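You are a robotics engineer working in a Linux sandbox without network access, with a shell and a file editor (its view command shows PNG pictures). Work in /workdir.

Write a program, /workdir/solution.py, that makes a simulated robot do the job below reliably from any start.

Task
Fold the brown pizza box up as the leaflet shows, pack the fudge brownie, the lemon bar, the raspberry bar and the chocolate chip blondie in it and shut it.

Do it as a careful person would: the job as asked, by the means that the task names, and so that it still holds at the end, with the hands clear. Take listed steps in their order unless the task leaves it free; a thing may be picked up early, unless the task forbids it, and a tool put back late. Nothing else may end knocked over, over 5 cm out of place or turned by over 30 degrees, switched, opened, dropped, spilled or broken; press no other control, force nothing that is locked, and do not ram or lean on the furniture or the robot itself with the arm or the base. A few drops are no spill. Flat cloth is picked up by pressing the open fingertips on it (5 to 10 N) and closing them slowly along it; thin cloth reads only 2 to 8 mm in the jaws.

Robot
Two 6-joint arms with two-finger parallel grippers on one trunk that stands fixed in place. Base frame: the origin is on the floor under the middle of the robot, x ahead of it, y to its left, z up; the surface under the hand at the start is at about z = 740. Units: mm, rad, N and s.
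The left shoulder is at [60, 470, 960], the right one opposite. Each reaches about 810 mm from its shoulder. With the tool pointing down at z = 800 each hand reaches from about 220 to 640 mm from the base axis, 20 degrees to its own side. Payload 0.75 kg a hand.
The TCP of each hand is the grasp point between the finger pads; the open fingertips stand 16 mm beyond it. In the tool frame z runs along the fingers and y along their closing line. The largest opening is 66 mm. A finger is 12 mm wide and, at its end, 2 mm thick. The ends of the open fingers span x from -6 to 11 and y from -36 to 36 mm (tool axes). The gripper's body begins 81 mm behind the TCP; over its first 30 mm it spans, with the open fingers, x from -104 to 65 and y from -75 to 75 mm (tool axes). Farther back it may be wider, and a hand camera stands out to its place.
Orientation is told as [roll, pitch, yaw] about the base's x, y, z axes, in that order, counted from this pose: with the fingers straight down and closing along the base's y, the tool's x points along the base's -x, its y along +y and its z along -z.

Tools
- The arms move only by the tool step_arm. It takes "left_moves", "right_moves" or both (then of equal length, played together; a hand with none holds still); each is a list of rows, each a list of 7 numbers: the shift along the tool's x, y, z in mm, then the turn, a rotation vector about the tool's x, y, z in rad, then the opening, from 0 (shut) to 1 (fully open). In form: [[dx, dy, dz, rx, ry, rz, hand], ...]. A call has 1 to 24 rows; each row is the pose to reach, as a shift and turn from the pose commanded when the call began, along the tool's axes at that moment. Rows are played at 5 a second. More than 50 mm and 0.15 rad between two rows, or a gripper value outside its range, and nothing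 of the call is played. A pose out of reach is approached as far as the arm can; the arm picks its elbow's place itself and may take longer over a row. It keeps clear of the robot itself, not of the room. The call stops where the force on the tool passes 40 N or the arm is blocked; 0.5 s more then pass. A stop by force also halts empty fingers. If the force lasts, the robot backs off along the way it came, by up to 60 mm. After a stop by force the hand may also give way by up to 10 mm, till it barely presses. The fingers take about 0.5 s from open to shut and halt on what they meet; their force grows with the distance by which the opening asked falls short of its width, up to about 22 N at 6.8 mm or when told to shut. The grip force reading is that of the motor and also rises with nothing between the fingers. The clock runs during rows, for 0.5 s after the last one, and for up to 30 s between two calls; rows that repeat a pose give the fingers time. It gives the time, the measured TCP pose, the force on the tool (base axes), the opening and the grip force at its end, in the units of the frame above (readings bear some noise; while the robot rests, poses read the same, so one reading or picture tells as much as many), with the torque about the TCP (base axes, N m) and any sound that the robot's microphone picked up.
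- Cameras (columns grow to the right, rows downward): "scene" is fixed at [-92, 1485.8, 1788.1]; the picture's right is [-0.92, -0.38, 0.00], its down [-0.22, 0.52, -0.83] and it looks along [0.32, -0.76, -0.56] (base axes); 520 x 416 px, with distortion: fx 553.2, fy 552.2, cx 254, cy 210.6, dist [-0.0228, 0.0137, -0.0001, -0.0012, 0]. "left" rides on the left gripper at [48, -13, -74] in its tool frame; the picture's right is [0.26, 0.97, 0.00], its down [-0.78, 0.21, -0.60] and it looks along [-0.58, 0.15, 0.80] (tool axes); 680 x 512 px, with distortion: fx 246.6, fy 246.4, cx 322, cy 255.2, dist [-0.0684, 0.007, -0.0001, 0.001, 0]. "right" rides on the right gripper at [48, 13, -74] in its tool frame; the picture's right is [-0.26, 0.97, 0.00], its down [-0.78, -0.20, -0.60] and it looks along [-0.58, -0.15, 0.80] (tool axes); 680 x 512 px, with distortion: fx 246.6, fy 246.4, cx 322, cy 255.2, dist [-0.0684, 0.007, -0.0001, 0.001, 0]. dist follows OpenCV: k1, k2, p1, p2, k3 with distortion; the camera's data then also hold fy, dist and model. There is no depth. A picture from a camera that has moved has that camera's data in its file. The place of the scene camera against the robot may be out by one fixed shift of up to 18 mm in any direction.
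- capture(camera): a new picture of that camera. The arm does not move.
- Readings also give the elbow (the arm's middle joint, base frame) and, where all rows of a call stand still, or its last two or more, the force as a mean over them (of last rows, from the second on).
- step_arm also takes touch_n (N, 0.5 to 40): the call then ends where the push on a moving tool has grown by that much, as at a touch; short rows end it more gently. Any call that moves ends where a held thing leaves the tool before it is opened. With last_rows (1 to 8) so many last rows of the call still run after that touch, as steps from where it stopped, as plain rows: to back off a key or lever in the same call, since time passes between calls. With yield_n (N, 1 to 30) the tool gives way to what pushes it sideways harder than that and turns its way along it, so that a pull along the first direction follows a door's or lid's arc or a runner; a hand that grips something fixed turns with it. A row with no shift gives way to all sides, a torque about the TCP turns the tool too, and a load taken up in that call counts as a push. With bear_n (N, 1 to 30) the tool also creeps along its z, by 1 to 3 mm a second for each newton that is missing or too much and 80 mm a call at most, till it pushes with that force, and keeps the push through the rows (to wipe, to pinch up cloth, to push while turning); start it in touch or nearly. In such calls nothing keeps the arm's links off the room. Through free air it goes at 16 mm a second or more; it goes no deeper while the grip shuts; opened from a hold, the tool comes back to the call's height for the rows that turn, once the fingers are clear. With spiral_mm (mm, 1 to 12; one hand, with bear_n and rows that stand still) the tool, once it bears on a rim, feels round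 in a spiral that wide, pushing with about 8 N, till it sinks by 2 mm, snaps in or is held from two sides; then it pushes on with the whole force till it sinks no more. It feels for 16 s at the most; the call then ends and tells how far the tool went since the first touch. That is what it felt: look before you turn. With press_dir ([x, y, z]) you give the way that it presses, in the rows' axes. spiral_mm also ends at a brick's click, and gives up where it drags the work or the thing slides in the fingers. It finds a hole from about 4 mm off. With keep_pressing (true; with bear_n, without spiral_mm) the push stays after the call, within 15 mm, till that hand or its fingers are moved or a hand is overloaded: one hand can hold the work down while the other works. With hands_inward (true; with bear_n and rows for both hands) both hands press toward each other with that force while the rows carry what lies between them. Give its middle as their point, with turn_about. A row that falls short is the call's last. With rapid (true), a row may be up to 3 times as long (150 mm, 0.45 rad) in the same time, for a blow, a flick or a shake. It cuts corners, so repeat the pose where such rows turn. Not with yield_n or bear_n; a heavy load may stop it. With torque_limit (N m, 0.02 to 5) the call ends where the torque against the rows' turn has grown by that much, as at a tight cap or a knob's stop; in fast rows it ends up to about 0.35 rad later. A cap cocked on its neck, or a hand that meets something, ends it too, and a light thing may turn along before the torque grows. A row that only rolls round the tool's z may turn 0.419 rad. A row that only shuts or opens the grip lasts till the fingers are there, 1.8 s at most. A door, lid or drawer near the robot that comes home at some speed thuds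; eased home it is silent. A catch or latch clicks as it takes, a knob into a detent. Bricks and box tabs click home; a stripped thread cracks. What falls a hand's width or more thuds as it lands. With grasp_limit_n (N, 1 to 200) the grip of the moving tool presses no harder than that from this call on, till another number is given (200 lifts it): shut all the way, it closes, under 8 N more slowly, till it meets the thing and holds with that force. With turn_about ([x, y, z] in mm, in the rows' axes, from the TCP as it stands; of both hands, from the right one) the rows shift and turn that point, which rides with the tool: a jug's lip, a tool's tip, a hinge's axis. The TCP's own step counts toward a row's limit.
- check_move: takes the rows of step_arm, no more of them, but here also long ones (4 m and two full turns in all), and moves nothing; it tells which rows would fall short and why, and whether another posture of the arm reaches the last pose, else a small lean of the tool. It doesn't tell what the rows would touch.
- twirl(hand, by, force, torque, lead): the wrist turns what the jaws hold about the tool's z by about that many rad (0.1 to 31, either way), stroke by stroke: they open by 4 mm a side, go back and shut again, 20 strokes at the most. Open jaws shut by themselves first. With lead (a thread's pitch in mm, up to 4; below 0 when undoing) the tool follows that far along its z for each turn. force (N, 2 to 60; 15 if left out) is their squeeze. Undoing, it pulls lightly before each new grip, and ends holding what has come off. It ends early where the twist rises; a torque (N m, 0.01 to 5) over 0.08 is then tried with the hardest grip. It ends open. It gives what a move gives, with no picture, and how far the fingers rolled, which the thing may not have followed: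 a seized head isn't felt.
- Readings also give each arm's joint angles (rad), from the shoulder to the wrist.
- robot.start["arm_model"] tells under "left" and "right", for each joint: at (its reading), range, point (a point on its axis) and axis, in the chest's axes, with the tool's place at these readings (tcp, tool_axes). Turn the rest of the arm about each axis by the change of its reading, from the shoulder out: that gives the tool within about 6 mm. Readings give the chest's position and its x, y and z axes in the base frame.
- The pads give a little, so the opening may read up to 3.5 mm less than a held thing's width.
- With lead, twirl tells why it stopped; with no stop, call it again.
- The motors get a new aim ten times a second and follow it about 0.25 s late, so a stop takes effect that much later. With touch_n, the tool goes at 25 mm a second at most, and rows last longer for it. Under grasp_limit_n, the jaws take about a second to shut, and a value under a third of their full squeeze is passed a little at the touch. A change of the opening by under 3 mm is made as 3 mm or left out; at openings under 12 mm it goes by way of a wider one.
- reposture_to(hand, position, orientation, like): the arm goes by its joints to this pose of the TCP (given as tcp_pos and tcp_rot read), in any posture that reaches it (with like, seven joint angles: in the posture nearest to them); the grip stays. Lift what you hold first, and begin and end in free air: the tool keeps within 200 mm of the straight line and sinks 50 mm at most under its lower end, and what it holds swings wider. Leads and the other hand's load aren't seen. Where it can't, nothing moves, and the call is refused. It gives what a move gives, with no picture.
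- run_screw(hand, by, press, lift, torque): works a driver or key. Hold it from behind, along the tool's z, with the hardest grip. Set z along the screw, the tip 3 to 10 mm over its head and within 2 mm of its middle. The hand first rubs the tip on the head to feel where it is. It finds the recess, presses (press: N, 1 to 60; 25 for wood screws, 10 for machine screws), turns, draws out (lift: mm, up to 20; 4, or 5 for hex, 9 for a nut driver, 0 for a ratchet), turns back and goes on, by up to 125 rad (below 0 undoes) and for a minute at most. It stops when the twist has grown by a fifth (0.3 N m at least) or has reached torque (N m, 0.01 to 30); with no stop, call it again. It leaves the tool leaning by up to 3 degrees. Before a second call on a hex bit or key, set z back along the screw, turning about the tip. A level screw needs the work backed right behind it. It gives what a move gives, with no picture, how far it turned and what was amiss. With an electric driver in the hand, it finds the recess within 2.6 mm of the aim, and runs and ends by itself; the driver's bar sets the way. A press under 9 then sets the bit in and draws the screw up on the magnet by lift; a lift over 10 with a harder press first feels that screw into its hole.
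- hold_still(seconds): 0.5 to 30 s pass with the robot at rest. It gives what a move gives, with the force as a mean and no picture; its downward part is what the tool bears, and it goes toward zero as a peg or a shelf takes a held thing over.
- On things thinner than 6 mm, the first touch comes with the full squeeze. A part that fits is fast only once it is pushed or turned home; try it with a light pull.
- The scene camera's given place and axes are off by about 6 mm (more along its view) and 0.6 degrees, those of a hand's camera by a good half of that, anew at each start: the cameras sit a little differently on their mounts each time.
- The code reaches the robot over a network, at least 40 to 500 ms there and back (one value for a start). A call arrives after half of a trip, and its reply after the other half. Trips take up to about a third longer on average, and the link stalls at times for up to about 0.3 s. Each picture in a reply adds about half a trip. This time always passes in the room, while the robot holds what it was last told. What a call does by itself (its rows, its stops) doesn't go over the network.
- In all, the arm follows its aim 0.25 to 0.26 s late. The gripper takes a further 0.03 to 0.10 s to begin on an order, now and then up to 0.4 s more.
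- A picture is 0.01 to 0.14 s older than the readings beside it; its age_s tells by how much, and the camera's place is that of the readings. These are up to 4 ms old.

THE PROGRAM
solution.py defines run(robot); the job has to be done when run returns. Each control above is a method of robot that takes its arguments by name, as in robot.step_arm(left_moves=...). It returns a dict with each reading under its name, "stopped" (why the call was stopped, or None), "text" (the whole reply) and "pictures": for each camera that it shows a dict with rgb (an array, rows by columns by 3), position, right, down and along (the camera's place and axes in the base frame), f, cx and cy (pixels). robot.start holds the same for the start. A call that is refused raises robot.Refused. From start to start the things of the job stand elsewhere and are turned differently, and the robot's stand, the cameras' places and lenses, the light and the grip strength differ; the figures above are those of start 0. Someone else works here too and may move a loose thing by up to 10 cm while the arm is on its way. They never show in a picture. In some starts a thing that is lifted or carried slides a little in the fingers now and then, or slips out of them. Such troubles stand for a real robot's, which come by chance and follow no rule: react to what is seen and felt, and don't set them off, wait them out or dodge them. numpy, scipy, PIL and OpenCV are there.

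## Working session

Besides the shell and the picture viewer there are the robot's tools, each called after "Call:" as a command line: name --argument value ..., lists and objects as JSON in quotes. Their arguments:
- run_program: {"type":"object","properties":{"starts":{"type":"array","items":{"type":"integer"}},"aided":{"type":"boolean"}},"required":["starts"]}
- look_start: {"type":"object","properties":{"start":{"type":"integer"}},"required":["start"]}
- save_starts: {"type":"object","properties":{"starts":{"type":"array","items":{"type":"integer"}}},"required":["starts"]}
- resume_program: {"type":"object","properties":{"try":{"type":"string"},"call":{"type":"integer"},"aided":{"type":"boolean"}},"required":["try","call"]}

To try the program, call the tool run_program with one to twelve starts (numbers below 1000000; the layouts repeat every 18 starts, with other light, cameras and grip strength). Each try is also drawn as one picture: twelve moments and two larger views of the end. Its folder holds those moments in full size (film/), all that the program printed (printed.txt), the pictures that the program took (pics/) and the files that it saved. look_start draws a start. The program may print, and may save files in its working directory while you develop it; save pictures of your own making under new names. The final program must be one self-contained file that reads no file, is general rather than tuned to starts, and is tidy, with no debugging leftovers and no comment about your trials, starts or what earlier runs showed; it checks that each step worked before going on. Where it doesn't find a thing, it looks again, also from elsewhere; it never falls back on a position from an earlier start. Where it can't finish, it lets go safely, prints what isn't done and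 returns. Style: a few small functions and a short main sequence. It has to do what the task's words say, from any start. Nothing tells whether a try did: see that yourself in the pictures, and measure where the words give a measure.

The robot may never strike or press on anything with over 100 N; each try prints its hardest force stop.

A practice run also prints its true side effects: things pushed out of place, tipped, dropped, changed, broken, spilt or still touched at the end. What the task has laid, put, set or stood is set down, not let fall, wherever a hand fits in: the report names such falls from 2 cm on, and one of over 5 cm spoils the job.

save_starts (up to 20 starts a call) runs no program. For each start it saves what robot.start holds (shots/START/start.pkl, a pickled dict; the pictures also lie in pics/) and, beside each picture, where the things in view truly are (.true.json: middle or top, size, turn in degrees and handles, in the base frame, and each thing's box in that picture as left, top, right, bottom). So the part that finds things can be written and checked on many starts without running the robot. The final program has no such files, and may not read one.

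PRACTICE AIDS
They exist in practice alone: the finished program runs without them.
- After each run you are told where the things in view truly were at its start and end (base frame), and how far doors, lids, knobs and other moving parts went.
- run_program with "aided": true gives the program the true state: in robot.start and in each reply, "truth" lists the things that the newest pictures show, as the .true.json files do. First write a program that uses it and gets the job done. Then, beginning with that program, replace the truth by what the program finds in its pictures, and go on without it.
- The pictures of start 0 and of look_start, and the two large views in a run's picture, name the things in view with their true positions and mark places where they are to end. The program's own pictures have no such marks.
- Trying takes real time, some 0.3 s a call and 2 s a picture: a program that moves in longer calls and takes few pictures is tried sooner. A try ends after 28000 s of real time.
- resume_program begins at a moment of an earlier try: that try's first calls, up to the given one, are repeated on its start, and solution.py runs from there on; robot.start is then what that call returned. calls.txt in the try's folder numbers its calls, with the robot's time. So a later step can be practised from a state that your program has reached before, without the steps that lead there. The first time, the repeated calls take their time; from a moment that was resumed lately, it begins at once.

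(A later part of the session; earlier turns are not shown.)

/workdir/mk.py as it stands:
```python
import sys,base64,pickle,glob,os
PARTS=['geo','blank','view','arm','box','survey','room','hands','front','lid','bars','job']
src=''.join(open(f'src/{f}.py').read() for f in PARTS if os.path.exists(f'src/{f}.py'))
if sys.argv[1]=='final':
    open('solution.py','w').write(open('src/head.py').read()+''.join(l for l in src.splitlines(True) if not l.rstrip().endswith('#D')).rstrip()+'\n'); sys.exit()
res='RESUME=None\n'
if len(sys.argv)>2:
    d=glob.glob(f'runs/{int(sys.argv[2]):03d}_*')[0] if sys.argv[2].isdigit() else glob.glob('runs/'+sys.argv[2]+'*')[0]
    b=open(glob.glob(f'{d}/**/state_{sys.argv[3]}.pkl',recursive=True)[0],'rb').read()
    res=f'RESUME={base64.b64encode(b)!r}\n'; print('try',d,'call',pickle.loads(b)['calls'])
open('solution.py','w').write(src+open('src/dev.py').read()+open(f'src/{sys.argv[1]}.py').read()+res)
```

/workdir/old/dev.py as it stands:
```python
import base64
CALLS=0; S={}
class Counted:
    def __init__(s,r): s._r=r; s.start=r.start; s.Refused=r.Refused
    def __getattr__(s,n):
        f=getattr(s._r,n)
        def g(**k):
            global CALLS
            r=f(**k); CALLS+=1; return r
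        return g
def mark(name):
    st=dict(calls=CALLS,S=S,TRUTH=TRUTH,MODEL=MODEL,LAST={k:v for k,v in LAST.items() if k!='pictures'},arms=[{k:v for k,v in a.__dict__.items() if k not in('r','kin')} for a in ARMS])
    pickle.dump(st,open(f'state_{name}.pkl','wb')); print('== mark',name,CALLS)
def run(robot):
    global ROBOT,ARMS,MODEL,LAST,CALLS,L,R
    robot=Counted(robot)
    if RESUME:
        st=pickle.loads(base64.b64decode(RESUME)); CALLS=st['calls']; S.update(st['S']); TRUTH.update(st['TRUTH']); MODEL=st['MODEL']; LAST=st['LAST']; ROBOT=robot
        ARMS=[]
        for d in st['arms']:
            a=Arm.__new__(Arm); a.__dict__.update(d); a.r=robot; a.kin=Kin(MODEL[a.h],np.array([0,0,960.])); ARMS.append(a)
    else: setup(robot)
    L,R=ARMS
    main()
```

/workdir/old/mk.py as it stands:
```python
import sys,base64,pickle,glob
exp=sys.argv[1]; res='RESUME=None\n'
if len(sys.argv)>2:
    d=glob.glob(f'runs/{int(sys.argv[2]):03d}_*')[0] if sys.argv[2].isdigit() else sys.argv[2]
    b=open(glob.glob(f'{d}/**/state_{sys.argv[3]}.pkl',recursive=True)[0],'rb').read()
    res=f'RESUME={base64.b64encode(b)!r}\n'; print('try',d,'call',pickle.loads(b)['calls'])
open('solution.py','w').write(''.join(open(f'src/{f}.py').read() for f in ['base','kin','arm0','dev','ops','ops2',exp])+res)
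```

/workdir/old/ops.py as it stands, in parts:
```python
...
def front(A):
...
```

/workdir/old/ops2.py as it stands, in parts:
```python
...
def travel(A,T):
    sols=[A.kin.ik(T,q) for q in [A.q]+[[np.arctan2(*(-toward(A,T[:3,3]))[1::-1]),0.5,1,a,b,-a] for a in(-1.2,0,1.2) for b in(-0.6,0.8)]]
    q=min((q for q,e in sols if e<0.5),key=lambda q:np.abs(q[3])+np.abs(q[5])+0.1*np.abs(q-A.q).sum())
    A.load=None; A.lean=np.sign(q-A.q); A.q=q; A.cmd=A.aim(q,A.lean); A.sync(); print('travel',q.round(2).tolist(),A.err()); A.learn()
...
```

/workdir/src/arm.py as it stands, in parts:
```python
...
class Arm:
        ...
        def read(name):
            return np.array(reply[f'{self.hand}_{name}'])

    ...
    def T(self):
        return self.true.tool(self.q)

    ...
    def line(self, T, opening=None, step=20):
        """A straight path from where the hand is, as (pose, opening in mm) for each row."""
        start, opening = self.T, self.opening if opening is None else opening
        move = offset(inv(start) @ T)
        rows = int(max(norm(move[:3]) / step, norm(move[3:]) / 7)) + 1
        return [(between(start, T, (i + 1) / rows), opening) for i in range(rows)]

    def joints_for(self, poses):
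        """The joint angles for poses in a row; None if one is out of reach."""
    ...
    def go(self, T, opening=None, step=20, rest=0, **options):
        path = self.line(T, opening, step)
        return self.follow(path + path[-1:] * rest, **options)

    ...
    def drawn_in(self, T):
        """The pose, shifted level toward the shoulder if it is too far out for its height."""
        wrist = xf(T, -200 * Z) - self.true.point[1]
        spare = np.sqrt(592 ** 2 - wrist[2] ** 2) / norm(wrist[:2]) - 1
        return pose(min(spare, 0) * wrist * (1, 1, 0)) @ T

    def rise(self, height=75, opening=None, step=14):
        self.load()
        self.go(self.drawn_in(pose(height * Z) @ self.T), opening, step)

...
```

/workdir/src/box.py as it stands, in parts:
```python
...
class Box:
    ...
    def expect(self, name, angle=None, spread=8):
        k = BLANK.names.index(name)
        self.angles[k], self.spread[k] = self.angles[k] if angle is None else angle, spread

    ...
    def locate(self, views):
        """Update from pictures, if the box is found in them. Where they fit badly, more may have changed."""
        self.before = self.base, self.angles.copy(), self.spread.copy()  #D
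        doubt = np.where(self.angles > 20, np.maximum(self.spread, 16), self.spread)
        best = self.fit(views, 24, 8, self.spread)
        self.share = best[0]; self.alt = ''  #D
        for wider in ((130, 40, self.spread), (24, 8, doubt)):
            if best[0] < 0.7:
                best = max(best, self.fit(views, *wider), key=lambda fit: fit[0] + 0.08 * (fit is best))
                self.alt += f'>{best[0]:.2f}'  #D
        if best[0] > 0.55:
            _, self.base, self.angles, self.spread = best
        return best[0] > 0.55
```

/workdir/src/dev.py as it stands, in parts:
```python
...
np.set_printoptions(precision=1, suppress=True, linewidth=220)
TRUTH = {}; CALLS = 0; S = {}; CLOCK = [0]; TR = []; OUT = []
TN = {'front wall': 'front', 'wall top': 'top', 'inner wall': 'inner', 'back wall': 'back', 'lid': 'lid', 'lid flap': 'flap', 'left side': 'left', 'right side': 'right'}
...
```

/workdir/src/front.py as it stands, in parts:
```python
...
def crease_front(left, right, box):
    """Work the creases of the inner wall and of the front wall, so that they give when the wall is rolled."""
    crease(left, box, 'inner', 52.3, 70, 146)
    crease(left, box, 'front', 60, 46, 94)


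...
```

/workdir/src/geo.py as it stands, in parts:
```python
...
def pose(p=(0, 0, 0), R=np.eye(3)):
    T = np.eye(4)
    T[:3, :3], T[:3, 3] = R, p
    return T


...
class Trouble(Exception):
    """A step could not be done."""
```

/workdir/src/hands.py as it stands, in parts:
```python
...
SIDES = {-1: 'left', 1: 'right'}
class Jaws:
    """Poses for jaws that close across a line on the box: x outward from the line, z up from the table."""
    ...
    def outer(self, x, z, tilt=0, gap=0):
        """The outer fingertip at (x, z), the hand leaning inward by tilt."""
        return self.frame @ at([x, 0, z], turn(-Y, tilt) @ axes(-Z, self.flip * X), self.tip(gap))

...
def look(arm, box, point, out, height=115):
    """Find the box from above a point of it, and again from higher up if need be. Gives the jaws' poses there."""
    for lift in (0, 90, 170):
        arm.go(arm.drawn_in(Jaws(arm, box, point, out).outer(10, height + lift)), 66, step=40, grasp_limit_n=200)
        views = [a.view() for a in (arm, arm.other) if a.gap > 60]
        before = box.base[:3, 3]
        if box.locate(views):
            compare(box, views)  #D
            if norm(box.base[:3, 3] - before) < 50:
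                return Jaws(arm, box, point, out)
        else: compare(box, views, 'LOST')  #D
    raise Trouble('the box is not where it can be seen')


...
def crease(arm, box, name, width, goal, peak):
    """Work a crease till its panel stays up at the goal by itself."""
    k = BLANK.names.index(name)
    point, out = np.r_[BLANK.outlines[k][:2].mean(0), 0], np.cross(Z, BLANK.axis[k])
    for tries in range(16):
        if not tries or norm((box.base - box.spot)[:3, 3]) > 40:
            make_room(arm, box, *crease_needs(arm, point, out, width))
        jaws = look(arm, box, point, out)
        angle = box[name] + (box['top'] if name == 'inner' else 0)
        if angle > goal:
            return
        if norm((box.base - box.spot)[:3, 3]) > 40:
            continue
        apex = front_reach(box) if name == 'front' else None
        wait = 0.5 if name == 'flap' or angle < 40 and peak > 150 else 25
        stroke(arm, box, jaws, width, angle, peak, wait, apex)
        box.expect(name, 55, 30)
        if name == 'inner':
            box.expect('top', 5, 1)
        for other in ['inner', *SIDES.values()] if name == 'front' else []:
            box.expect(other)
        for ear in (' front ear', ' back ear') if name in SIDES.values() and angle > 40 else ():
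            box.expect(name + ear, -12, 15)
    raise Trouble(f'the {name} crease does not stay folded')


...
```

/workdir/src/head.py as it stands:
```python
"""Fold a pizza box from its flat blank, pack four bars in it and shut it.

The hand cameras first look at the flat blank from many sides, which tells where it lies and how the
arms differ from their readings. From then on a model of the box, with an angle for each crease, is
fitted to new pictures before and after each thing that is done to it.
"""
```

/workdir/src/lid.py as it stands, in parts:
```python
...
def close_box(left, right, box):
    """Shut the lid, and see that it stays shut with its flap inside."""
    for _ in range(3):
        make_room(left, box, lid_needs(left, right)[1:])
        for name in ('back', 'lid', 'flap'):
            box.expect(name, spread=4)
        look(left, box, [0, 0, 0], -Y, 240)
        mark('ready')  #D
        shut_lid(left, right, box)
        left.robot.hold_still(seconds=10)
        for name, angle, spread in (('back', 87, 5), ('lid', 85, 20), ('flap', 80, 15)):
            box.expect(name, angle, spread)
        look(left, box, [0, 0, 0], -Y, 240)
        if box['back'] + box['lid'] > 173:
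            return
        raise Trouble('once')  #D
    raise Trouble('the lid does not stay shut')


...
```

```bash
cd /workdir; python - <<'E'
def sub(f,a,b):
    s=open(f).read(); assert a in s,(f,a); open(f,'w').write(s.replace(a,b))
f='src/hands.py'
sub(f,'''    """Work a crease till its panel stays up at the goal by itself."""
''','''    """Work a crease till its panel stays up at the goal by itself, or near it after further strokes."""
''')
sub(f,'''        if angle > goal:
            return
''','''        if name == 'front' and box['inner'] + box['top'] < 62:
            raise Trouble('the inner wall has come unfolded')
        if angle > goal:
            return
''')
sub(f,'''        box.expect(name, 55, 30)
        if name == 'inner':
            box.expect('top', 5, 1)
        for other in ['inner', *SIDES.values()] if name == 'front' else []:
            box.expect(other)
''','''        goal -= 4 * (angle > 60)
        box.expect(name, 55, 30)
        if name in ('inner', 'front'):
            box.expect('top', 4, 1)
        for other, spread in (('inner', 28), ('left', 8), ('right', 8)) if name == 'front' else ():
            box.expect(other, spread=spread)
''')
sub(f,'''        arm.go(arm.drawn_in(Jaws(arm, box, point, out).outer(10, height + lift)), 66, step=40, grasp_limit_n=200)
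''','''        T = arm.drawn_in(Jaws(arm, box, point, out).outer(10, height + lift))
        if not arm.joints_for([on_way for on_way, _ in arm.line(T)]):
            arm.rise(max(T[2, 3] + 50 - arm.T[2, 3], 0), step=40)
            arm.travel(arm.drawn_in(pose(50 * Z) @ T))
        arm.go(T, 66, step=40, grasp_limit_n=200)
''')
sub('src/front.py',"52.3, 70, 146","52.3, 82, 146")
sub('src/box.py',"doubt = np.where(self.angles > 20, np.maximum(self.spread, 16), self.spread)","doubt = np.where(self.spread > 0.3, np.maximum(self.spread, 16), self.spread)")
sub('src/lid.py',"        raise Trouble('once')  #D\n","")
sub('src/dev.py',"TRUTH = {};","""import builtins
LOG = open('log.txt', 'w')
def print(*a): builtins.print(*a, file=LOG, flush=True)
TRUTH = {};""")
E
grep -n "def close_lid" -A32 old/ops2.py | cut -c1-220; grep -n "def lidgrip" -A8 old/ops2.py | cut -c1-220; awk '/mark fold_lid_flaps/{p=1} p' runs/106_start9/printed.txt | head -16 | cut -c1-250
```

```text
144:def close_lid(r=23):
145-    see('scene',True); B=boxpose(); b,t,f=now('back wall'),now('lid'),now('lid flap'); g=57/66
146-    L.air(pose([0,50,0])@L.T); L.air(pose([0,50,60])@L.T,g=g)
147-    travel(L,pose([0,90,70])@lidgrip(B,b,t,58)); L.air(lidgrip(B,b,t,58,back=15),v=15); st('behind'); see('scene',True)
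148-    keys=[(b,t,58),(70,t+5,52),(90,28,50),(90,50,44),(90,66,36)]
149-    for k0,k1 in zip(keys,keys[1:]):
150-        L.follow([(lidgrip(B,*k),g) for k in np.linspace(k0,k1,9)[1:]]); st(str(k1))
151-    see('scene',True); st('66'); mark('t0')
152-    R.air(poke(B,[0,-140,45],60),v=15); R.air(poke(B,flappt(90,66,f,r)+[0,-45,12],60),v=15); R.air(poke(B,flappt(90,66,f,r)+[0,-4,6],60),v=10); st('near',R)
153-    keys=[(66,f,36),(66,80,36),(66,104,36),(73,102,31),(80,99,27)]
154-    for k0,k1 in zip(keys,keys[1:]):
155-        ks=np.linspace(k0,k1,6)[1:]
156-        play({R:[(poke(B,flappt(90,k[0],k[1],r),62),0) for k in ks],L:[(lidgrip(B,90,k[0],k[2]),g) for k in ks]}); st(str(k1),R)
157-    see('scene',True); mark('t1')
158-    R.go(poke(B,[0,-112,70],62),v=5); st('let',R); R.air(poke(B,[0,-112,112],62),v=15); R.air(poke(B,[0,-70,108],62),v=15)
159-    L.follow([(lidgrip(B,90,*k),g) for k in np.linspace((80,27),(90,22),6)[1:]]); st('L90')
160-    for z in (75,62,55): R.go(poke(B,[0,-70,z],62),v=4); st(f'z{z}',R)
161-    ROBOT.hold_still(seconds=20); L.air(L.T@pose([0,0,-50]),g=1,v=6); st('L off'); rise(L,100); R.air(poke(B,[0,-90,120],62),v=6); st('up',R)
162-    see('scene',True); ROBOT.hold_still(seconds=30); see('scene',True); st('later')
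163-def hook(B,x,y,z,gap,tilt=60,finger=-1):
164-    return at(xf(B,[x,y,z]),B[:3,:3]@axes([0,sin(tilt),-cos(tilt)],Z),(2,finger*gap/2,TIP))
165-def fs(tag):
166-    truth(quiet=True); f,t,i=now('front wall'),now('wall top'),now('inner wall'); B=boxpose()
167-    tab=chain(f,0,0)*0+np.array([0,1.35])+sum(l*np.array([cos(d),sin(d)]) for l,d in((53.2,f),(6.6,f+t),(55,f+t+i)))
168-    print(f'{tag:8s}',f,t,i,'tab',tab,'box',TRUTH['box']['centre'],TRUTH['box']['yaw'],TRUTH['box']['tilt'],'Rtip',xf(inv(B)@R.read,(0,0,TIP))[1:],'RF',R.F.round(),'LF',L.F.round(),'gap',L.gap)
169-def settle(A,T,g=None,tol=1.0,**k):
170-    for i in range(4):
171-        A.air(T,g,**k); e=xf(A.read,(0,0,TIP))-xf(T,(0,0,TIP)); print('   settle',e)
172-        if norm(e)<tol: break
173-def wall_up(xr=-60,xl=52):
174-    over(L,[xr,10,0],-Y); B=boxpose(); psi=now('front wall'); st('look')
175-    O,f=frame(L,B,[xr,10,2.7],-Y)
176-    L.air(O(0,60,0,0),g=0,grasp_limit_n=200); L.sync(); L.air(O(0,8,0,0),v=15); L.go(O(0,2,0,0),v=4); L.extra=np.zeros(3)
142:def lidgrip(B,beta,theta,tilt,rho=50,gap=57,back=0):
143-    Rt=B[:3,:3]@axes([0,-sin(tilt),-cos(tilt)],Y); return at(xf(B,lidpt(beta,theta,rho,1.5+back)),Rt,(0,-gap/2-2,TIP))
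144-def close_lid(r=23):
145-    see('scene',True); B=boxpose(); b,t,f=now('back wall'),now('lid'),now('lid flap'); g=57/66
146-    L.air(pose([0,50,0])@L.T); L.air(pose([0,50,60])@L.T,g=g)
147-    travel(L,pose([0,90,70])@lidgrip(B,b,t,58)); L.air(lidgrip(B,b,t,58,back=15),v=15); st('behind'); see('scene',True)
148-    keys=[(b,t,58),(70,t+5,52),(90,28,50),(90,50,44),(90,66,36)]
149-    for k0,k1 in zip(keys,keys[1:]):
150-        L.follow([(lidgrip(B,*k),g) for k in np.linspace(k0,k1,9)[1:]]); st(str(k1))
== mark fold_lid_flaps 1306 2626s
   plan 0.5 171.9 [450. 150.] 5 -1
1309 2633s  [524 128] 10 sh0.91 err [0.6 0.5] 0.9 fl55 le92 lbe82 lw83(91) rbe82 rw85
     wall<-71,22,-5,1>[g2 F-0 ]
1320 2649s  [453 149] 5 sh0.86 err [ 1.3 -0.9] 0.6 fl53(57) le91 lbe83 lw84(91) rbe82 rw86
1323 2653s  [453 150] 5 sh0.84 err [ 0.9 -0.3] 0.6 fl52(57) le92 lbe82 lw88(91) rbe83 rw86
     pin[g0 F20 ] lifted[g2 F4 lbe88,li11,ba65]
1341 2697s  [454 152] 5 sh0.83 err [-0.6  1.6] 0.3 ba22 fl52(57) le91 lbe81(84) lw89 rbe83 rw85
     b60[g0 F1 lbe88,li8] b90[g0 F-1 lbe90,li10] b90[g0 F1 li37] b80[g0 F0 li26] b32[g0 F2 lbe86,li18,fl67]
1358 2745s  [455 151] 4 sh0.87 err [1.5 1.4] 0.8 ba40(35) li11(17) fl58 le88 lbe86 lw86(89) rbe85 rw86
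== mark raise_lid 1358 2745s
   spot [324.  36. 740.] 20 0.2
   plan 0.3 17.4 [480. 180.] 5 -1
1361 2751s  [454 150] 4 sh0.86 err [0.9 0.7] 0.9 ba35 li17 fl56 le89 lbe86 lw87(89) rbe84 rw84
     wall<29,29,0,0>[g2 F1 le92,lbe88]
1372 2766s  [483 179] 4 sh0.88 err [0.  0.7] 0.9 ba34 li18 fl57 le90 lbe87 lw85(89) rbe84 rw85
```

View /workdir/runs/106_start9/film.png

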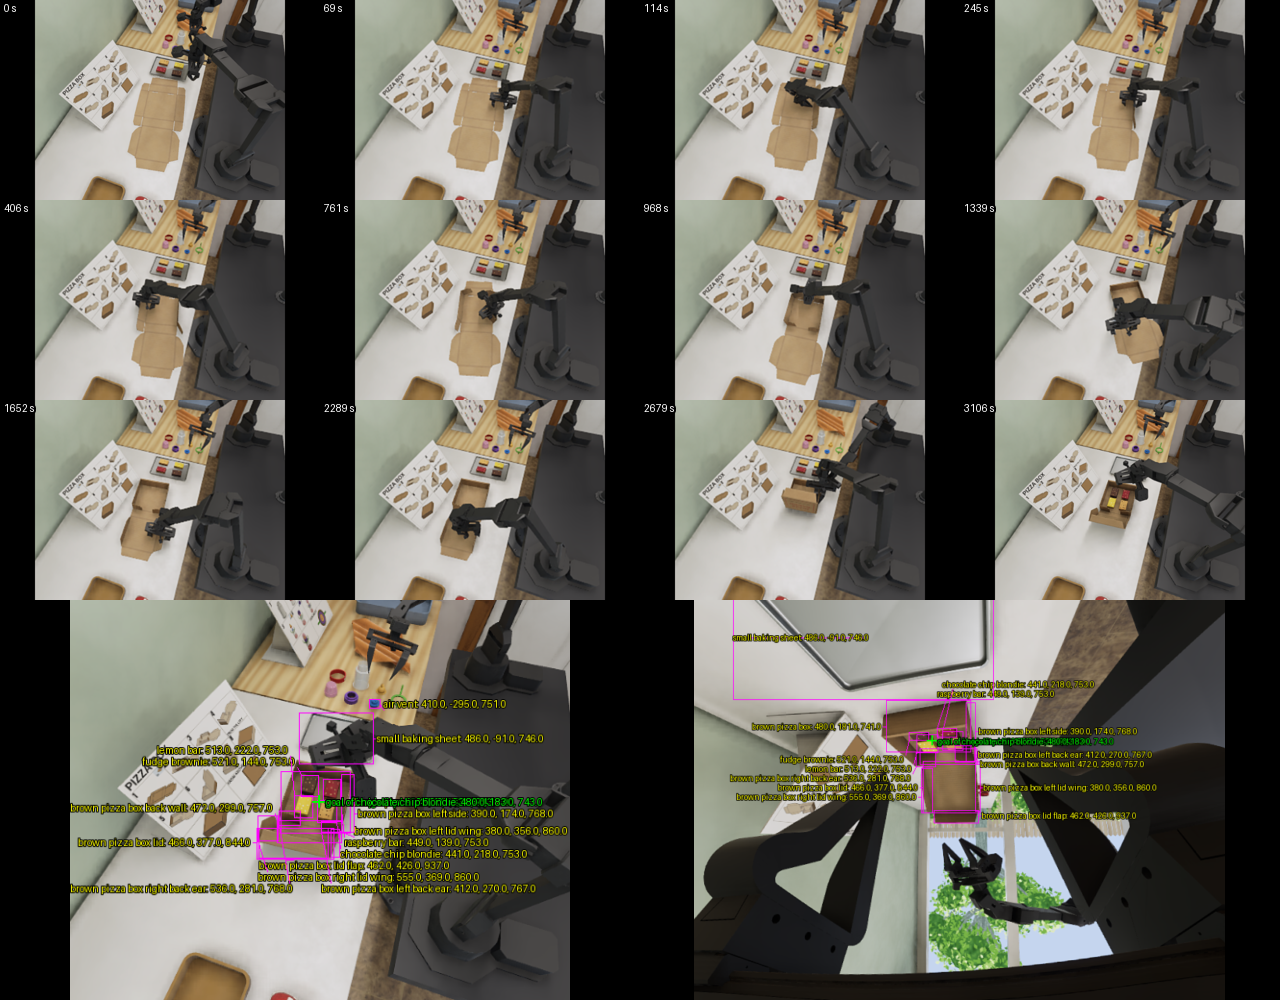

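```bash
cd /workdir; python mk.py e1; python -c "import ast;ast.parse(open('solution.py').read())"
```

```text
(no output)
```

Call:
run_program --starts '[18,20,24,33,35,23]' --aided true

```text
start 18: the program ran to its end; ended at 2432 s after 1284 calls; force stops 4, the hardest at 58 N; side effects: bake berry bar broken; picture: runs/107_start18/film.png
truly, at the start (base frame, mm): brown pizza box middle [458.0, 199.0, 741.0], turned 17.0 degrees; fudge brownie middle [595.0, -283.0, 754.0], turned 74.0 degrees; brown pizza box inside top [457.0, 201.0, 743.0], turned 17.0 degrees; lemon bar middle [619.0, -213.0, 754.0], turned 72.0 degrees; raspberry bar middle [491.0, -247.0, 754.0], turned 70.0 degrees; chocolate chip blondie middle [515.0, -177.0, 754.0], turned 68.0 degrees; small baking sheet middle [555.0, -230.0, 746.0], turned 71.0 degrees; air vent middle [360.0, -395.0, 751.0], turned -90.0 degrees; bottle collar middle [450.0, -395.0, 752.0], turned -90.0 degrees; brown pizza box left side middle [345.0, 165.0, 741.0], turned to 0.0 degrees (shut 90.0, open 0.0); brown pizza box left front ear middle [380.0, 48.0, 741.0], turned to -0.0 degrees (shut 90.0, open 0.0); travel cap middle [535.0, -410.0, 761.0], turned -90.0 degrees; brown pizza box inner wall middle [510.0, 24.0, 741.0], turned to -0.0 degrees (shut 90.0, open 0.0); handle ring middle [275.0, -450.0, 757.0], turned -90.0 degrees; training bottle middle [435.0, -490.0, 789.0], turned -90.0 degrees; brown pizza box left back ear middle [309.0, 282.0, 741.0], turned to 0.0 degrees (shut 90.0, open 0.0)
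truly, at the end (base frame, mm): brown pizza box middle [443.0, 176.0, 741.0], turned 10.0 degrees; fudge brownie middle [595.0, -283.0, 754.0], turned 74.0 degrees; brown pizza box inside top [443.0, 177.0, 743.0], turned 10.0 degrees; lemon bar middle [619.0, -213.0, 754.0], turned 72.0 degrees; raspberry bar middle [493.0, -245.0, 754.0], turned 69.0 degrees; chocolate chip blondie middle [481.0, 131.0, 753.0], turned 9.0 degrees; small baking sheet middle [555.0, -230.0, 746.0], turned 71.0 degrees; air vent middle [360.0, -395.0, 751.0], turned -90.0 degrees; bottle collar middle [450.0, -395.0, 752.0], turned -90.0 degrees; brown pizza box wall top middle [467.0, 45.0, 784.0], turned to 41.0 degrees (shut 90.0, open 0.0); brown pizza box lid flap middle [400.0, 418.0, 930.0], turned to 61.6 degrees (shut 90.0, open 0.0); travel cap middle [535.0, -410.0, 761.0], turned -90.0 degrees; brown pizza box inner wall middle [462.0, 70.0, 795.0], turned to 73.8 degrees (shut 90.0, open 0.0); brown pizza box left front ear middle [396.0, 68.0, 771.0], turned to 82.3 degrees (shut 90.0, open 0.0); training bottle middle [435.0, -490.0, 789.0], turned -90.0 degrees; handle ring middle [275.0, -450.0, 757.0], turned -90.0 degrees
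truly, parts that move: brown pizza box left side turns from 90 (shut) to 0 (open) degrees: 0 at the start, 0 to 151.1 on the way, 84.7 at the end; brown pizza box left front ear turns from 90 (shut) to 0 (open) degrees: -0 at the start, -46.1 to 144.8 on the way, 82.3 at the end; brown pizza box inner wall turns from 90 (shut) to 0 (open) degrees: -0 at the start, -0.1 to 141.1 on the way, 73.8 at the end; brown pizza box left back ear turns from 90 (shut) to 0 (open) degrees: 0 at the start, -46 to 147.3 on the way, 87.8 at the end; brown pizza box right lid wing turns from 90 (shut) to 0 (open) degrees: 0 at the start, 0 to 149.2 on the way, 71.3 at the end; brown pizza box lid turns from 90 (shut) to 0 (open) degrees: 0 at the start, -0.1 to 79.4 on the way, 27.3 at the end; brown pizza box back wall turns from 90 (shut) to 0 (open) degrees: -0 at the start, -1.1 to 53.6 on the way, 25.3 at the end; brown pizza box right back ear turns from 90 (shut) to 0 (open) degrees: 0 at the start, -20 to 138.6 on the way, 83.2 at the end

start 20: the program ran to its end; ended at 2445 s after 1222 calls; force stops 3, the hardest at 50 N; side effects: bake box flap is still touched; picture: runs/107_start20/film.png
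truly, at the start (base frame, mm): brown pizza box middle [360.0, 124.0, 741.0], turned 1.0 degrees; fudge brownie middle [529.0, -236.0, 754.0], turned 96.0 degrees; brown pizza box inside top [360.0, 126.0, 743.0], turned 1.0 degrees; lemon bar middle [525.0, -161.0, 754.0], turned 94.0 degrees; raspberry bar middle [419.0, -242.0, 754.0], turned 92.0 degrees; chocolate chip blondie middle [416.0, -167.0, 754.0], turned 90.0 degrees; brown pizza box left front ear middle [244.0, 0.0, 741.0], turned to -0.0 degrees (shut 90.0, open 0.0); brown pizza box left side middle [242.0, 122.0, 741.0], turned to 0.0 degrees (shut 90.0, open 0.0); brown pizza box front wall middle [362.0, 1.0, 741.0], turned to -0.0 degrees (shut 90.0, open 0.0); brown pizza box wall top middle [363.0, -29.0, 741.0], turned to -0.0 degrees (shut 90.0, open 0.0); brown pizza box inner wall middle [363.0, -59.0, 741.0], turned to -0.0 degrees (shut 90.0, open 0.0); small baking sheet middle [472.0, -201.0, 746.0], turned 93.0 degrees; brown pizza box left back ear middle [241.0, 245.0, 741.0], turned to 0.0 degrees (shut 90.0, open 0.0); brown pizza box back wall middle [359.0, 247.0, 741.0], turned to -0.0 degrees (shut 90.0, open 0.0); brown pizza box right front ear middle [480.0, 3.0, 741.0], turned to -0.0 degrees (shut 90.0, open 0.0); brown pizza box right side middle [479.0, 126.0, 741.0], turned to 0.0 degrees (shut 90.0, open 0.0)
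truly, at the end (base frame, mm): brown pizza box middle [458.0, 143.0, 741.0], turned 4.0 degrees; fudge brownie middle [421.0, 178.0, 753.0], turned 4.0 degrees; brown pizza box inside top [458.0, 145.0, 743.0], turned 4.0 degrees; lemon bar middle [426.0, 102.0, 753.0], turned 4.0 degrees; raspberry bar middle [492.0, 186.0, 753.0], turned 4.0 degrees; chocolate chip blondie middle [498.0, 107.0, 753.0], turned 5.0 degrees; brown pizza box lid flap middle [456.0, 174.0, 970.0], turned to -3.1 degrees (shut 90.0, open 0.0); brown pizza box lid middle [452.0, 225.0, 869.0], turned to 57.8 degrees (shut 90.0, open 0.0); brown pizza box left lid wing middle [366.0, 198.0, 862.0], turned to 89.4 degrees (shut 90.0, open 0.0); brown pizza box right lid wing middle [542.0, 211.0, 862.0], turned to 84.7 degrees (shut 90.0, open 0.0); brown pizza box wall top middle [465.0, 50.0, 795.0], turned to 83.7 degrees (shut 90.0, open 0.0); brown pizza box inner wall middle [465.0, 54.0, 769.0], turned to 95.4 degrees (shut 90.0, open 0.0); brown pizza box left side middle [367.0, 136.0, 768.0], turned to 90.2 degrees (shut 90.0, open 0.0); brown pizza box front wall middle [465.0, 47.0, 768.0], turned to 89.5 degrees (shut 90.0, open 0.0); brown pizza box right side middle [550.0, 151.0, 768.0], turned to 89.0 degrees (shut 90.0, open 0.0); brown pizza box left front ear middle [403.0, 46.0, 768.0], turned to 89.6 degrees (shut 90.0, open 0.0)
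truly, parts that move: brown pizza box left front ear turns from 90 (shut) to 0 (open) degrees: -0 at the start, -41.1 to 143.7 on the way, 89.6 at the end; brown pizza box left side turns from 90 (shut) to 0 (open) degrees: 0 at the start, 0 to 149.9 on the way, 90.2 at the end; brown pizza box front wall turns from 90 (shut) to 0 (open) degrees: -0 at the start, -0.5 to 95.4 on the way, 89.5 at the end; brown pizza box wall top turns from 90 (shut) to 0 (open) degrees: -0 at the start, -0 to 85.1 on the way, 83.7 at the end; brown pizza box inner wall turns from 90 (shut) to 0 (open) degrees: -0 at the start, -0 to 136.7 on the way, 95.4 at the end; brown pizza box left back ear turns from 90 (shut) to 0 (open) degrees: 0 at the start, -41.1 to 142.8 on the way, 87.6 at the end; brown pizza box back wall turns from 90 (shut) to 0 (open) degrees: -0 at the start, -2.3 to 90.5 on the way, 52.1 at the end; brown pizza box right front ear turns from 90 (shut) to 0 (open) degrees: -0 at the start, -52 to 133 on the way, 89.6 at the end

start 24: the program ran to its end; ended at 2089 s after 1273 calls; force stops 4, the hardest at 52 N; side effects: none; picture: runs/107_start24/film.png
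truly, at the start (base frame, mm): brown pizza box middle [442.0, 93.0, 741.0], turned -19.0 degrees; fudge brownie middle [680.0, -244.0, 754.0], turned 89.0 degrees; brown pizza box inside top [442.0, 94.0, 743.0], turned -19.0 degrees; lemon bar middle [686.0, -169.0, 754.0], turned 87.0 degrees; raspberry bar middle [570.0, -236.0, 754.0], turned 85.0 degrees; chocolate chip blondie middle [576.0, -161.0, 754.0], turned 83.0 degrees; brown pizza box left front ear middle [290.0, 15.0, 741.0], turned to -0.0 degrees (shut 90.0, open 0.0); brown pizza box left side middle [330.0, 131.0, 741.0], turned to 0.0 degrees (shut 90.0, open 0.0); brown pizza box inner wall middle [383.0, -80.0, 741.0], turned to -0.0 degrees (shut 90.0, open 0.0); brown pizza box wall top middle [392.0, -52.0, 741.0], turned to -0.0 degrees (shut 90.0, open 0.0); brown pizza box front wall middle [402.0, -24.0, 741.0], turned to -0.0 degrees (shut 90.0, open 0.0); brown pizza box left back ear middle [369.0, 247.0, 741.0], turned to 0.0 degrees (shut 90.0, open 0.0); brown pizza box right front ear middle [514.0, -61.0, 741.0], turned to -0.0 degrees (shut 90.0, open 0.0); brown pizza box back wall middle [481.0, 209.0, 741.0], turned to -0.0 degrees (shut 90.0, open 0.0); air vent middle [410.0, -395.0, 751.0], turned -90.0 degrees; brown pizza box right side middle [553.0, 55.0, 741.0], turned to 0.0 degrees (shut 90.0, open 0.0)
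truly, at the end (base frame, mm): brown pizza box middle [479.0, 161.0, 741.0], turned 0.0 degrees; fudge brownie middle [444.0, 198.0, 753.0], turned 0.0 degrees; brown pizza box inside top [479.0, 163.0, 743.0], turned 0.0 degrees; lemon bar middle [515.0, 199.0, 753.0], turned 0.0 degrees; raspberry bar middle [444.0, 122.0, 753.0], turned 0.0 degrees; chocolate chip blondie middle [518.0, 122.0, 753.0], turned 0.0 degrees; brown pizza box lid flap middle [480.0, 209.0, 969.0], turned to 43.8 degrees (shut 90.0, open 0.0); brown pizza box lid middle [480.0, 258.0, 872.0], turned to 52.7 degrees (shut 90.0, open 0.0); brown pizza box left lid wing middle [391.0, 237.0, 869.0], turned to 85.1 degrees (shut 90.0, open 0.0); brown pizza box right lid wing middle [567.0, 236.0, 869.0], turned to 90.2 degrees (shut 90.0, open 0.0); brown pizza box wall top middle [479.0, 67.0, 795.0], turned to 83.2 degrees (shut 90.0, open 0.0); brown pizza box inner wall middle [479.0, 71.0, 769.0], turned to 96.0 degrees (shut 90.0, open 0.0); brown pizza box left side middle [387.0, 161.0, 768.0], turned to 89.0 degrees (shut 90.0, open 0.0); brown pizza box front wall middle [479.0, 64.0, 768.0], turned to 89.5 degrees (shut 90.0, open 0.0); brown pizza box right side middle [571.0, 160.0, 768.0], turned to 89.0 degrees (shut 90.0, open 0.0); brown pizza box left front ear middle [416.0, 68.0, 769.0], turned to 89.6 degrees (shut 90.0, open 0.0)
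truly, parts that move: brown pizza box left front ear turns from 90 (shut) to 0 (open) degrees: -0 at the start, -36 to 145.2 on the way, 89.6 at the end; brown pizza box left side turns from 90 (shut) to 0 (open) degrees: 0 at the start, 0 to 148.6 on the way, 89 at the end; brown pizza box inner wall turns from 90 (shut) to 0 (open) degrees: -0 at the start, -0 to 143.9 on the way, 96 at the end; brown pizza box wall top turns from 90 (shut) to 0 (open) degrees: -0 at the start, -0 to 86.3 on the way, 83.2 at the end; brown pizza box front wall turns from 90 (shut) to 0 (open) degrees: -0 at the start, -0.6 to 95.7 on the way, 89.5 at the end; brown pizza box left back ear turns from 90 (shut) to 0 (open) degrees: 0 at the start, -35.9 to 143.1 on the way, 86.5 at the end; brown pizza box right front ear turns from 90 (shut) to 0 (open) degrees: -0 at the start, -32.7 to 133.1 on the way, 89.6 at the end; brown pizza box back wall turns from 90 (shut) to 0 (open) degrees: -0 at the start, -1.9 to 90.5 on the way, 51 at the end

start 33: the program ran to its end; ended at 2712 s after 1585 calls; force stops 1, the hardest at 52 N; side effects: bake berry bar broken; picture: runs/107_start33/film.png
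truly, at the start (base frame, mm): brown pizza box middle [384.0, 136.0, 741.0], turned 34.0 degrees; fudge brownie middle [433.0, -166.0, 754.0], turned 179.0 degrees; brown pizza box inside top [383.0, 138.0, 743.0], turned 34.0 degrees; lemon bar middle [358.0, -162.0, 754.0], turned 177.0 degrees; raspberry bar middle [426.0, -276.0, 754.0], turned 175.0 degrees; chocolate chip blondie middle [351.0, -271.0, 754.0], turned 173.0 degrees; brown pizza box left side middle [286.0, 70.0, 741.0], turned to 0.0 degrees (shut 90.0, open 0.0); brown pizza box back wall middle [315.0, 238.0, 741.0], turned to -0.0 degrees (shut 90.0, open 0.0); brown pizza box left back ear middle [218.0, 171.0, 741.0], turned to 0.0 degrees (shut 90.0, open 0.0); brown pizza box front wall middle [453.0, 34.0, 741.0], turned to -0.0 degrees (shut 90.0, open 0.0); brown pizza box left front ear middle [355.0, -31.0, 741.0], turned to -0.0 degrees (shut 90.0, open 0.0); brown pizza box right side middle [482.0, 203.0, 741.0], turned to 0.0 degrees (shut 90.0, open 0.0); brown pizza box wall top middle [470.0, 10.0, 741.0], turned to -0.0 degrees (shut 90.0, open 0.0); small baking sheet middle [392.0, -219.0, 746.0], turned 176.0 degrees; brown pizza box inner wall middle [487.0, -15.0, 741.0], turned to -0.0 degrees (shut 90.0, open 0.0); brown pizza box right back ear middle [413.0, 304.0, 741.0], turned to 0.0 degrees (shut 90.0, open 0.0)
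truly, at the end (base frame, mm): brown pizza box middle [480.0, 189.0, 741.0], turned -6.0 degrees; fudge brownie middle [440.0, 154.0, 753.0], turned -6.0 degrees; brown pizza box inside top [480.0, 190.0, 743.0], turned -6.0 degrees; lemon bar middle [510.0, 148.0, 753.0], turned -6.0 degrees; raspberry bar middle [276.0, -1.0, 750.0], turned 109.0 degrees; chocolate chip blondie middle [517.0, 225.0, 753.0], turned -7.0 degrees; brown pizza box left lid wing middle [410.0, 378.0, 861.0], turned to 82.3 degrees (shut 90.0, open 0.0); brown pizza box lid flap middle [506.0, 430.0, 938.0], turned to 59.8 degrees (shut 90.0, open 0.0); brown pizza box lid middle [501.0, 383.0, 845.0], turned to 16.5 degrees (shut 90.0, open 0.0); small baking sheet middle [392.0, -219.0, 746.0], turned 176.0 degrees; brown pizza box right lid wing middle [588.0, 359.0, 861.0], turned to 84.1 degrees (shut 90.0, open 0.0); brown pizza box left back ear middle [429.0, 289.0, 767.0], turned to 87.9 degrees (shut 90.0, open 0.0); brown pizza box left side middle [390.0, 199.0, 768.0], turned to 91.5 degrees (shut 90.0, open 0.0); brown pizza box wall top middle [470.0, 96.0, 795.0], turned to 76.9 degrees (shut 90.0, open 0.0); brown pizza box back wall middle [493.0, 306.0, 757.0], turned to 36.1 degrees (shut 90.0, open 0.0); brown pizza box right back ear middle [553.0, 278.0, 769.0], turned to 83.9 degrees (shut 90.0, open 0.0)
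truly, parts that move: brown pizza box left side turns from 90 (shut) to 0 (open) degrees: 0 at the start, 0 to 150.5 on the way, 91.5 at the end; brown pizza box back wall turns from 90 (shut) to 0 (open) degrees: -0 at the start, -2.3 to 64.8 on the way, 36.1 at the end; brown pizza box left back ear turns from 90 (shut) to 0 (open) degrees: 0 at the start, -43.7 to 140.9 on the way, 87.9 at the end; brown pizza box front wall turns from 90 (shut) to 0 (open) degrees: -0 at the start, -0.1 to 92.2 on the way, 89.6 at the end; brown pizza box left front ear turns from 90 (shut) to 0 (open) degrees: -0 at the start, -43.7 to 151.6 on the way, 89.6 at the end; brown pizza box right side turns from 90 (shut) to 0 (open) degrees: 0 at the start, 0 to 151.3 on the way, 88.5 at the end; brown pizza box wall top turns from 90 (shut) to 0 (open) degrees: -0 at the start, -0 to 81.2 on the way, 76.9 at the end; brown pizza box inner wall turns from 90 (shut) to 0 (open) degrees: -0 at the start, -0 to 143.9 on the way, 102.1 at the end

start 35: the program ran to its end; ended at 1763 s after 1063 calls; force stops 1, the hardest at 48 N; side effects: none; picture: runs/107_start35/film.png
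truly, at the start (base frame, mm): brown pizza box middle [560.0, 300.0, 741.0], turned -1.0 degrees; fudge brownie middle [462.0, -44.0, 754.0], turned -101.0 degrees; brown pizza box inside top [560.0, 302.0, 743.0], turned -1.0 degrees; lemon bar middle [444.0, -117.0, 754.0], turned -103.0 degrees; raspberry bar middle [569.0, -70.0, 754.0], turned -105.0 degrees; chocolate chip blondie middle [551.0, -142.0, 754.0], turned -107.0 degrees; brown pizza box left front ear middle [441.0, 179.0, 741.0], turned to -0.0 degrees (shut 90.0, open 0.0); brown pizza box left side middle [442.0, 301.0, 741.0], turned to 0.0 degrees (shut 90.0, open 0.0); brown pizza box front wall middle [559.0, 177.0, 741.0], turned to -0.0 degrees (shut 90.0, open 0.0); brown pizza box wall top middle [559.0, 147.0, 741.0], turned to -0.0 degrees (shut 90.0, open 0.0); brown pizza box inner wall middle [558.0, 118.0, 741.0], turned to -0.0 degrees (shut 90.0, open 0.0); brown pizza box left back ear middle [443.0, 424.0, 741.0], turned to 0.0 degrees (shut 90.0, open 0.0); small baking sheet middle [507.0, -93.0, 746.0], turned -104.0 degrees; brown pizza box back wall middle [561.0, 424.0, 741.0], turned to -0.0 degrees (shut 90.0, open 0.0); air vent middle [460.0, -295.0, 751.0], turned -90.0 degrees; brown pizza box right front ear middle [677.0, 177.0, 741.0], turned to -0.0 degrees (shut 90.0, open 0.0)
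truly, at the end (base frame, mm): brown pizza box middle [435.0, 235.0, 741.0], turned 39.0 degrees; fudge brownie middle [462.0, -44.0, 754.0], turned -101.0 degrees; brown pizza box inside top [434.0, 236.0, 743.0], turned 39.0 degrees; lemon bar middle [444.0, -117.0, 754.0], turned -103.0 degrees; raspberry bar middle [569.0, -70.0, 754.0], turned -105.0 degrees; chocolate chip blondie middle [551.0, -142.0, 754.0], turned -107.0 degrees; brown pizza box lid flap middle [255.0, 454.0, 898.0], turned to 57.9 degrees (shut 90.0, open 0.0); brown pizza box left lid wing middle [236.0, 339.0, 835.0], turned to 87.3 degrees (shut 90.0, open 0.0); small baking sheet middle [507.0, -93.0, 746.0], turned -104.0 degrees; brown pizza box lid middle [298.0, 403.0, 817.0], turned to 21.9 degrees (shut 90.0, open 0.0); brown pizza box right lid wing middle [373.0, 450.0, 835.0], turned to 87.2 degrees (shut 90.0, open 0.0); brown pizza box left back ear middle [316.0, 267.0, 775.0], turned to 76.3 degrees (shut 90.0, open 0.0); air vent middle [460.0, -295.0, 751.0], turned -90.0 degrees; brown pizza box left front ear middle [443.0, 111.0, 775.0], turned to 74.6 degrees (shut 90.0, open 0.0); brown pizza box right back ear middle [424.0, 351.0, 771.0], turned to 82.5 degrees (shut 90.0, open 0.0); brown pizza box back wall middle [358.0, 329.0, 750.0], turned to 18.2 degrees (shut 90.0, open 0.0)
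truly, parts that move: brown pizza box left front ear turns from 90 (shut) to 0 (open) degrees: -0 at the start, -45.3 to 136.7 on the way, 74.6 at the end; brown pizza box left side turns from 90 (shut) to 0 (open) degrees: 0 at the start, 0 to 150.9 on the way, 73 at the end; brown pizza box front wall turns from 90 (shut) to 0 (open) degrees: -0 at the start, -0.3 to 92.1 on the way, 41.6 at the end; brown pizza box wall top turns from 90 (shut) to 0 (open) degrees: -0 at the start, -0 to 80.9 on the way, 36.6 at the end; brown pizza box inner wall turns from 90 (shut) to 0 (open) degrees: -0 at the start, -0 to 138.6 on the way, 67.5 at the end; brown pizza box left back ear turns from 90 (shut) to 0 (open) degrees: 0 at the start, -45.2 to 134.5 on the way, 76.3 at the end; brown pizza box back wall turns from 90 (shut) to 0 (open) degrees: -0 at the start, -2.5 to 53.1 on the way, 18.2 at the end; brown pizza box right front ear turns from 90 (shut) to 0 (open) degrees: -0 at the start, -13.8 to 130.1 on the way, 79.5 at the end

start 23: the program ran to its end; ended at 2441 s after 1488 calls; force stops 6, the hardest at 53 N; side effects: bake berry bar broken; picture: runs/107_start23/film.png
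truly, at the start (base frame, mm): brown pizza box middle [328.0, 285.0, 741.0], turned 12.0 degrees; fudge brownie middle [584.0, -174.0, 754.0], turned 98.0 degrees; brown pizza box inside top [327.0, 286.0, 743.0], turned 12.0 degrees; lemon bar middle [578.0, -99.0, 754.0], turned 96.0 degrees; raspberry bar middle [475.0, -184.0, 754.0], turned 94.0 degrees; chocolate chip blondie middle [468.0, -109.0, 754.0], turned 92.0 degrees; brown pizza box front wall middle [354.0, 164.0, 741.0], turned to -0.0 degrees (shut 90.0, open 0.0); brown pizza box wall top middle [360.0, 135.0, 741.0], turned to -0.0 degrees (shut 90.0, open 0.0); brown pizza box inner wall middle [366.0, 106.0, 741.0], turned to -0.0 degrees (shut 90.0, open 0.0); brown pizza box right front ear middle [469.0, 190.0, 741.0], turned to -0.0 degrees (shut 90.0, open 0.0); brown pizza box left front ear middle [238.0, 140.0, 741.0], turned to -0.0 degrees (shut 90.0, open 0.0); brown pizza box right side middle [443.0, 310.0, 741.0], turned to 0.0 degrees (shut 90.0, open 0.0); brown pizza box left side middle [212.0, 260.0, 741.0], turned to -0.0 degrees (shut 90.0, open 0.0); brown pizza box back wall middle [302.0, 405.0, 741.0], turned to -0.0 degrees (shut 90.0, open 0.0); brown pizza box right back ear middle [417.0, 429.0, 741.0], turned to 0.0 degrees (shut 90.0, open 0.0); brown pizza box left back ear middle [187.0, 380.0, 741.0], turned to 0.0 degrees (shut 90.0, open 0.0)
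truly, at the end (base frame, mm): brown pizza box middle [411.0, 203.0, 741.0], turned 9.0 degrees; fudge brownie middle [441.0, 247.0, 753.0], turned 9.0 degrees; brown pizza box inside top [410.0, 204.0, 743.0], turned 9.0 degrees; lemon bar middle [383.0, 157.0, 753.0], turned 10.0 degrees; raspberry bar middle [256.0, 4.0, 750.0], turned 109.0 degrees; chocolate chip blondie middle [454.0, 173.0, 753.0], turned 10.0 degrees; brown pizza box left lid wing middle [295.0, 367.0, 861.0], turned to 87.5 degrees (shut 90.0, open 0.0); brown pizza box lid flap middle [372.0, 442.0, 939.0], turned to 59.6 degrees (shut 90.0, open 0.0); brown pizza box lid middle [379.0, 395.0, 846.0], turned to 16.4 degrees (shut 90.0, open 0.0); brown pizza box right lid wing middle [468.0, 395.0, 861.0], turned to 87.7 degrees (shut 90.0, open 0.0); brown pizza box left back ear middle [335.0, 286.0, 767.0], turned to 87.9 degrees (shut 90.0, open 0.0); brown pizza box left side middle [321.0, 188.0, 768.0], turned to 91.4 degrees (shut 90.0, open 0.0); brown pizza box back wall middle [392.0, 319.0, 757.0], turned to 36.2 degrees (shut 90.0, open 0.0); air vent middle [360.0, -295.0, 751.0], turned -90.0 degrees; brown pizza box right back ear middle [457.0, 308.0, 769.0], turned to 84.4 degrees (shut 90.0, open 0.0); brown pizza box wall top middle [426.0, 110.0, 795.0], turned to 83.9 degrees (shut 90.0, open 0.0)
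truly, parts that move: brown pizza box front wall turns from 90 (shut) to 0 (open) degrees: -0 at the start, -0.2 to 91.1 on the way, 89.5 at the end; brown pizza box wall top turns from 90 (shut) to 0 (open) degrees: -0 at the start, -0 to 85.8 on the way, 83.9 at the end; brown pizza box inner wall turns from 90 (shut) to 0 (open) degrees: -0 at the start, -0 to 134.9 on the way, 95.3 at the end; brown pizza box right front ear turns from 90 (shut) to 0 (open) degrees: -0 at the start, -41.2 to 134.8 on the way, 89.8 at the end; brown pizza box left front ear turns from 90 (shut) to 0 (open) degrees: -0 at the start, -49.4 to 137.9 on the way, 89.6 at the end; brown pizza box right side turns from 90 (shut) to 0 (open) degrees: 0 at the start, 0 to 149.9 on the way, 88.8 at the end; brown pizza box left side turns from 90 (shut) to 0 (open) degrees: -0 at the start, -0 to 152 on the way, 91.4 at the end; brown pizza box back wall turns from 90 (shut) to 0 (open) degrees: -0 at the start, -2.7 to 64.8 on the way, 36.2 at the end
```

```bash
cd /workdir; cat > lg.sh <<'E'
#!/bin/bash
# lg.sh RUN FROM TO [width]
f=$(find runs/$1* -name log.txt | head -1)
awk "/$2/{p=1} p{print} /$3/{if(p&&n++>=0&&\$0!~/$2/)exit}" $f | sed -E 's/ (l|r)(f|b)e-?[0-9]+(\([-0-9]+\))?//g; s/stopped in row//; s/the force on the tool passed its limit//; s/the held thing left the tool/HELD/' | cut -c1-${4:-420}
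E
chmod +x lg.sh; for s in 18 35; do echo "--- $s"; ./lg.sh 107_start$s "mark crease_front" "mark lock_front" 900; done
```

```text
--- 18
== mark crease_front 571 1102s
   plan 0.2 49.5 [370. 180.] 0 1
574 1110s  [339 181] -4 sh0.92 err [1.1 0.9] 0.5 fr52 to4 in80 le77 ri81
     wall<29,1,4,0>[g2 F2 ri92,rfe89]
585 1126s  [368 183] -0 sh0.85 err [0.2 1.4] 0.2 fr50 to3 in80 le78 ri86
588 1131s  [369 181] -0 sh0.88 err [ 1.3 -0.6] 0.2 fr51 to3 in82 le79 ri86
     wall[g2 F0 le92,lfe89]
598 1145s  [371 182] -0 sh0.85 err [0.5 0.6] 0.4 fr51 to2(4) in81 le88 ri86
     wall[g2 F-0 ri92,rfe89]
== mark square 605 1159s
608 1162s  [369 182] -0 sh0.94 err [1.  0.2] 0.3 fr51 to1(4) in82 le87(90) ri86
     a30[g65 F20 fr66,rfe86] a38[g47 F16,fr91,to7,rfe91] N6[g0 F5 to9,in93] N13[g0 F14 in95] N20[g0 F18 ] out[g66 F-1 in102] z54[g56 F1 ] N24[g0 F27 to13,in105] z49[g50 F2 ] z40[g44 F2 in110] N28[g0 F30 ] z30[g38 F5 to17,in119] z20[g27 F12 to30]
   ! 643 [' 3 (left hand): HELD; ']
     N30[g0 F1 to33,in123] z15<1,-4,0,1>[g17 F-0 to42]
   ! 645 [' 4 (left hand): HELD; ']
     N30[g0 F1 to45,in122] z15[g11 F1 to52] N33[g0 F21 to57,in121]
   ! 648 [' 1 (left hand): HELD; ']
     N34[g0 F0 to58] N34[g0 F25 ] z15[g14 F-3 to70,in102] N34[g0 F30 to73,in100] N14[g0 F15 ] z15[g10 F1 in108]
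   ! 654 ['heard: click, click']
     N33[g0 F28 to80,in100] N20[g0 F29 ] N27[g0 F31 to83,in97] N27[g0 F28 to85,in95]
666 1262s  [366 176] 2 sh0.75 err [ 3.3 -0. ] 0.6 fr89 to94(84) in93 le88 ri91
== mark lock_front 666 1262s
--- 35
== mark crease_front 597 1026s
   plan 0.2 6.7 [420. 260.] 5 -1
600 1033s  [431 279] 5 sh0.81 err [-0.3  1.2] -0.4 fr51 to4(1) in73(76) le82 ri72
     wall<-8,-20,1,0>[g2 F1,le92]
611 1046s  [424 259] 6 sh0.92 err [-0.2  1.2] -0.5 fr51 to3(1) in72(76) le92 ri72
614 1050s  [424 260] 6 sh0.91 err [-0.4  1.8] -0.5 fr49(52) to4(1) in74 le92 ri74
     wall[g2 F-1 ri92,rfe89]
== mark square 621 1060s
624 1064s  [422 259] 6 sh0.95 err [-0.1  2.2] -0.5 fr50 to3 in73 le91 ri85
     a30[g65 F19 fr67,rfe85] a38[g48 F18,fr91,to5,rfe94] N6[g0 F7,in95,rfe96] N13[g0 F14 ] N20[g0 F17 ] out[g66 F-1,in102,rfe93] z54[g57 F1 ] N24[g0 F26 in104] z49[g47 F2 ] z40[g44 F2,in112,rfe91] N28[g0 F30 ] z30[g36 F7,to18,in116] z20[g27 F12 to33] N30[g0 F26 to40]
   ! 659 [' 1 (left hand): HELD; ']
     z15[g23 F2 to36,in122] N30[g0 F24 to41,in120] z15[g11 F-0 to55,in122,ba-2]
   ! 662 [' 3 (left hand): HELD; ']
     N33[g0 F1 to59,in119,ba-0]
   ! 663 ['heard: click, click']
     N34<-1,0,1,4>[g0 F29 to81,in100,ba-2] N20[g0 F21 ] N27[g0 F30 ] N27[g0 F27 ]
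   ! 667 [' 1 (left hand): HELD; ']
675 1138s  [418 254] 7 sh0.85 err [0.1 1.2] -0.3 fr89 to95(79) in93(100) le89 ri89
== mark lock_front 675 1138s
```

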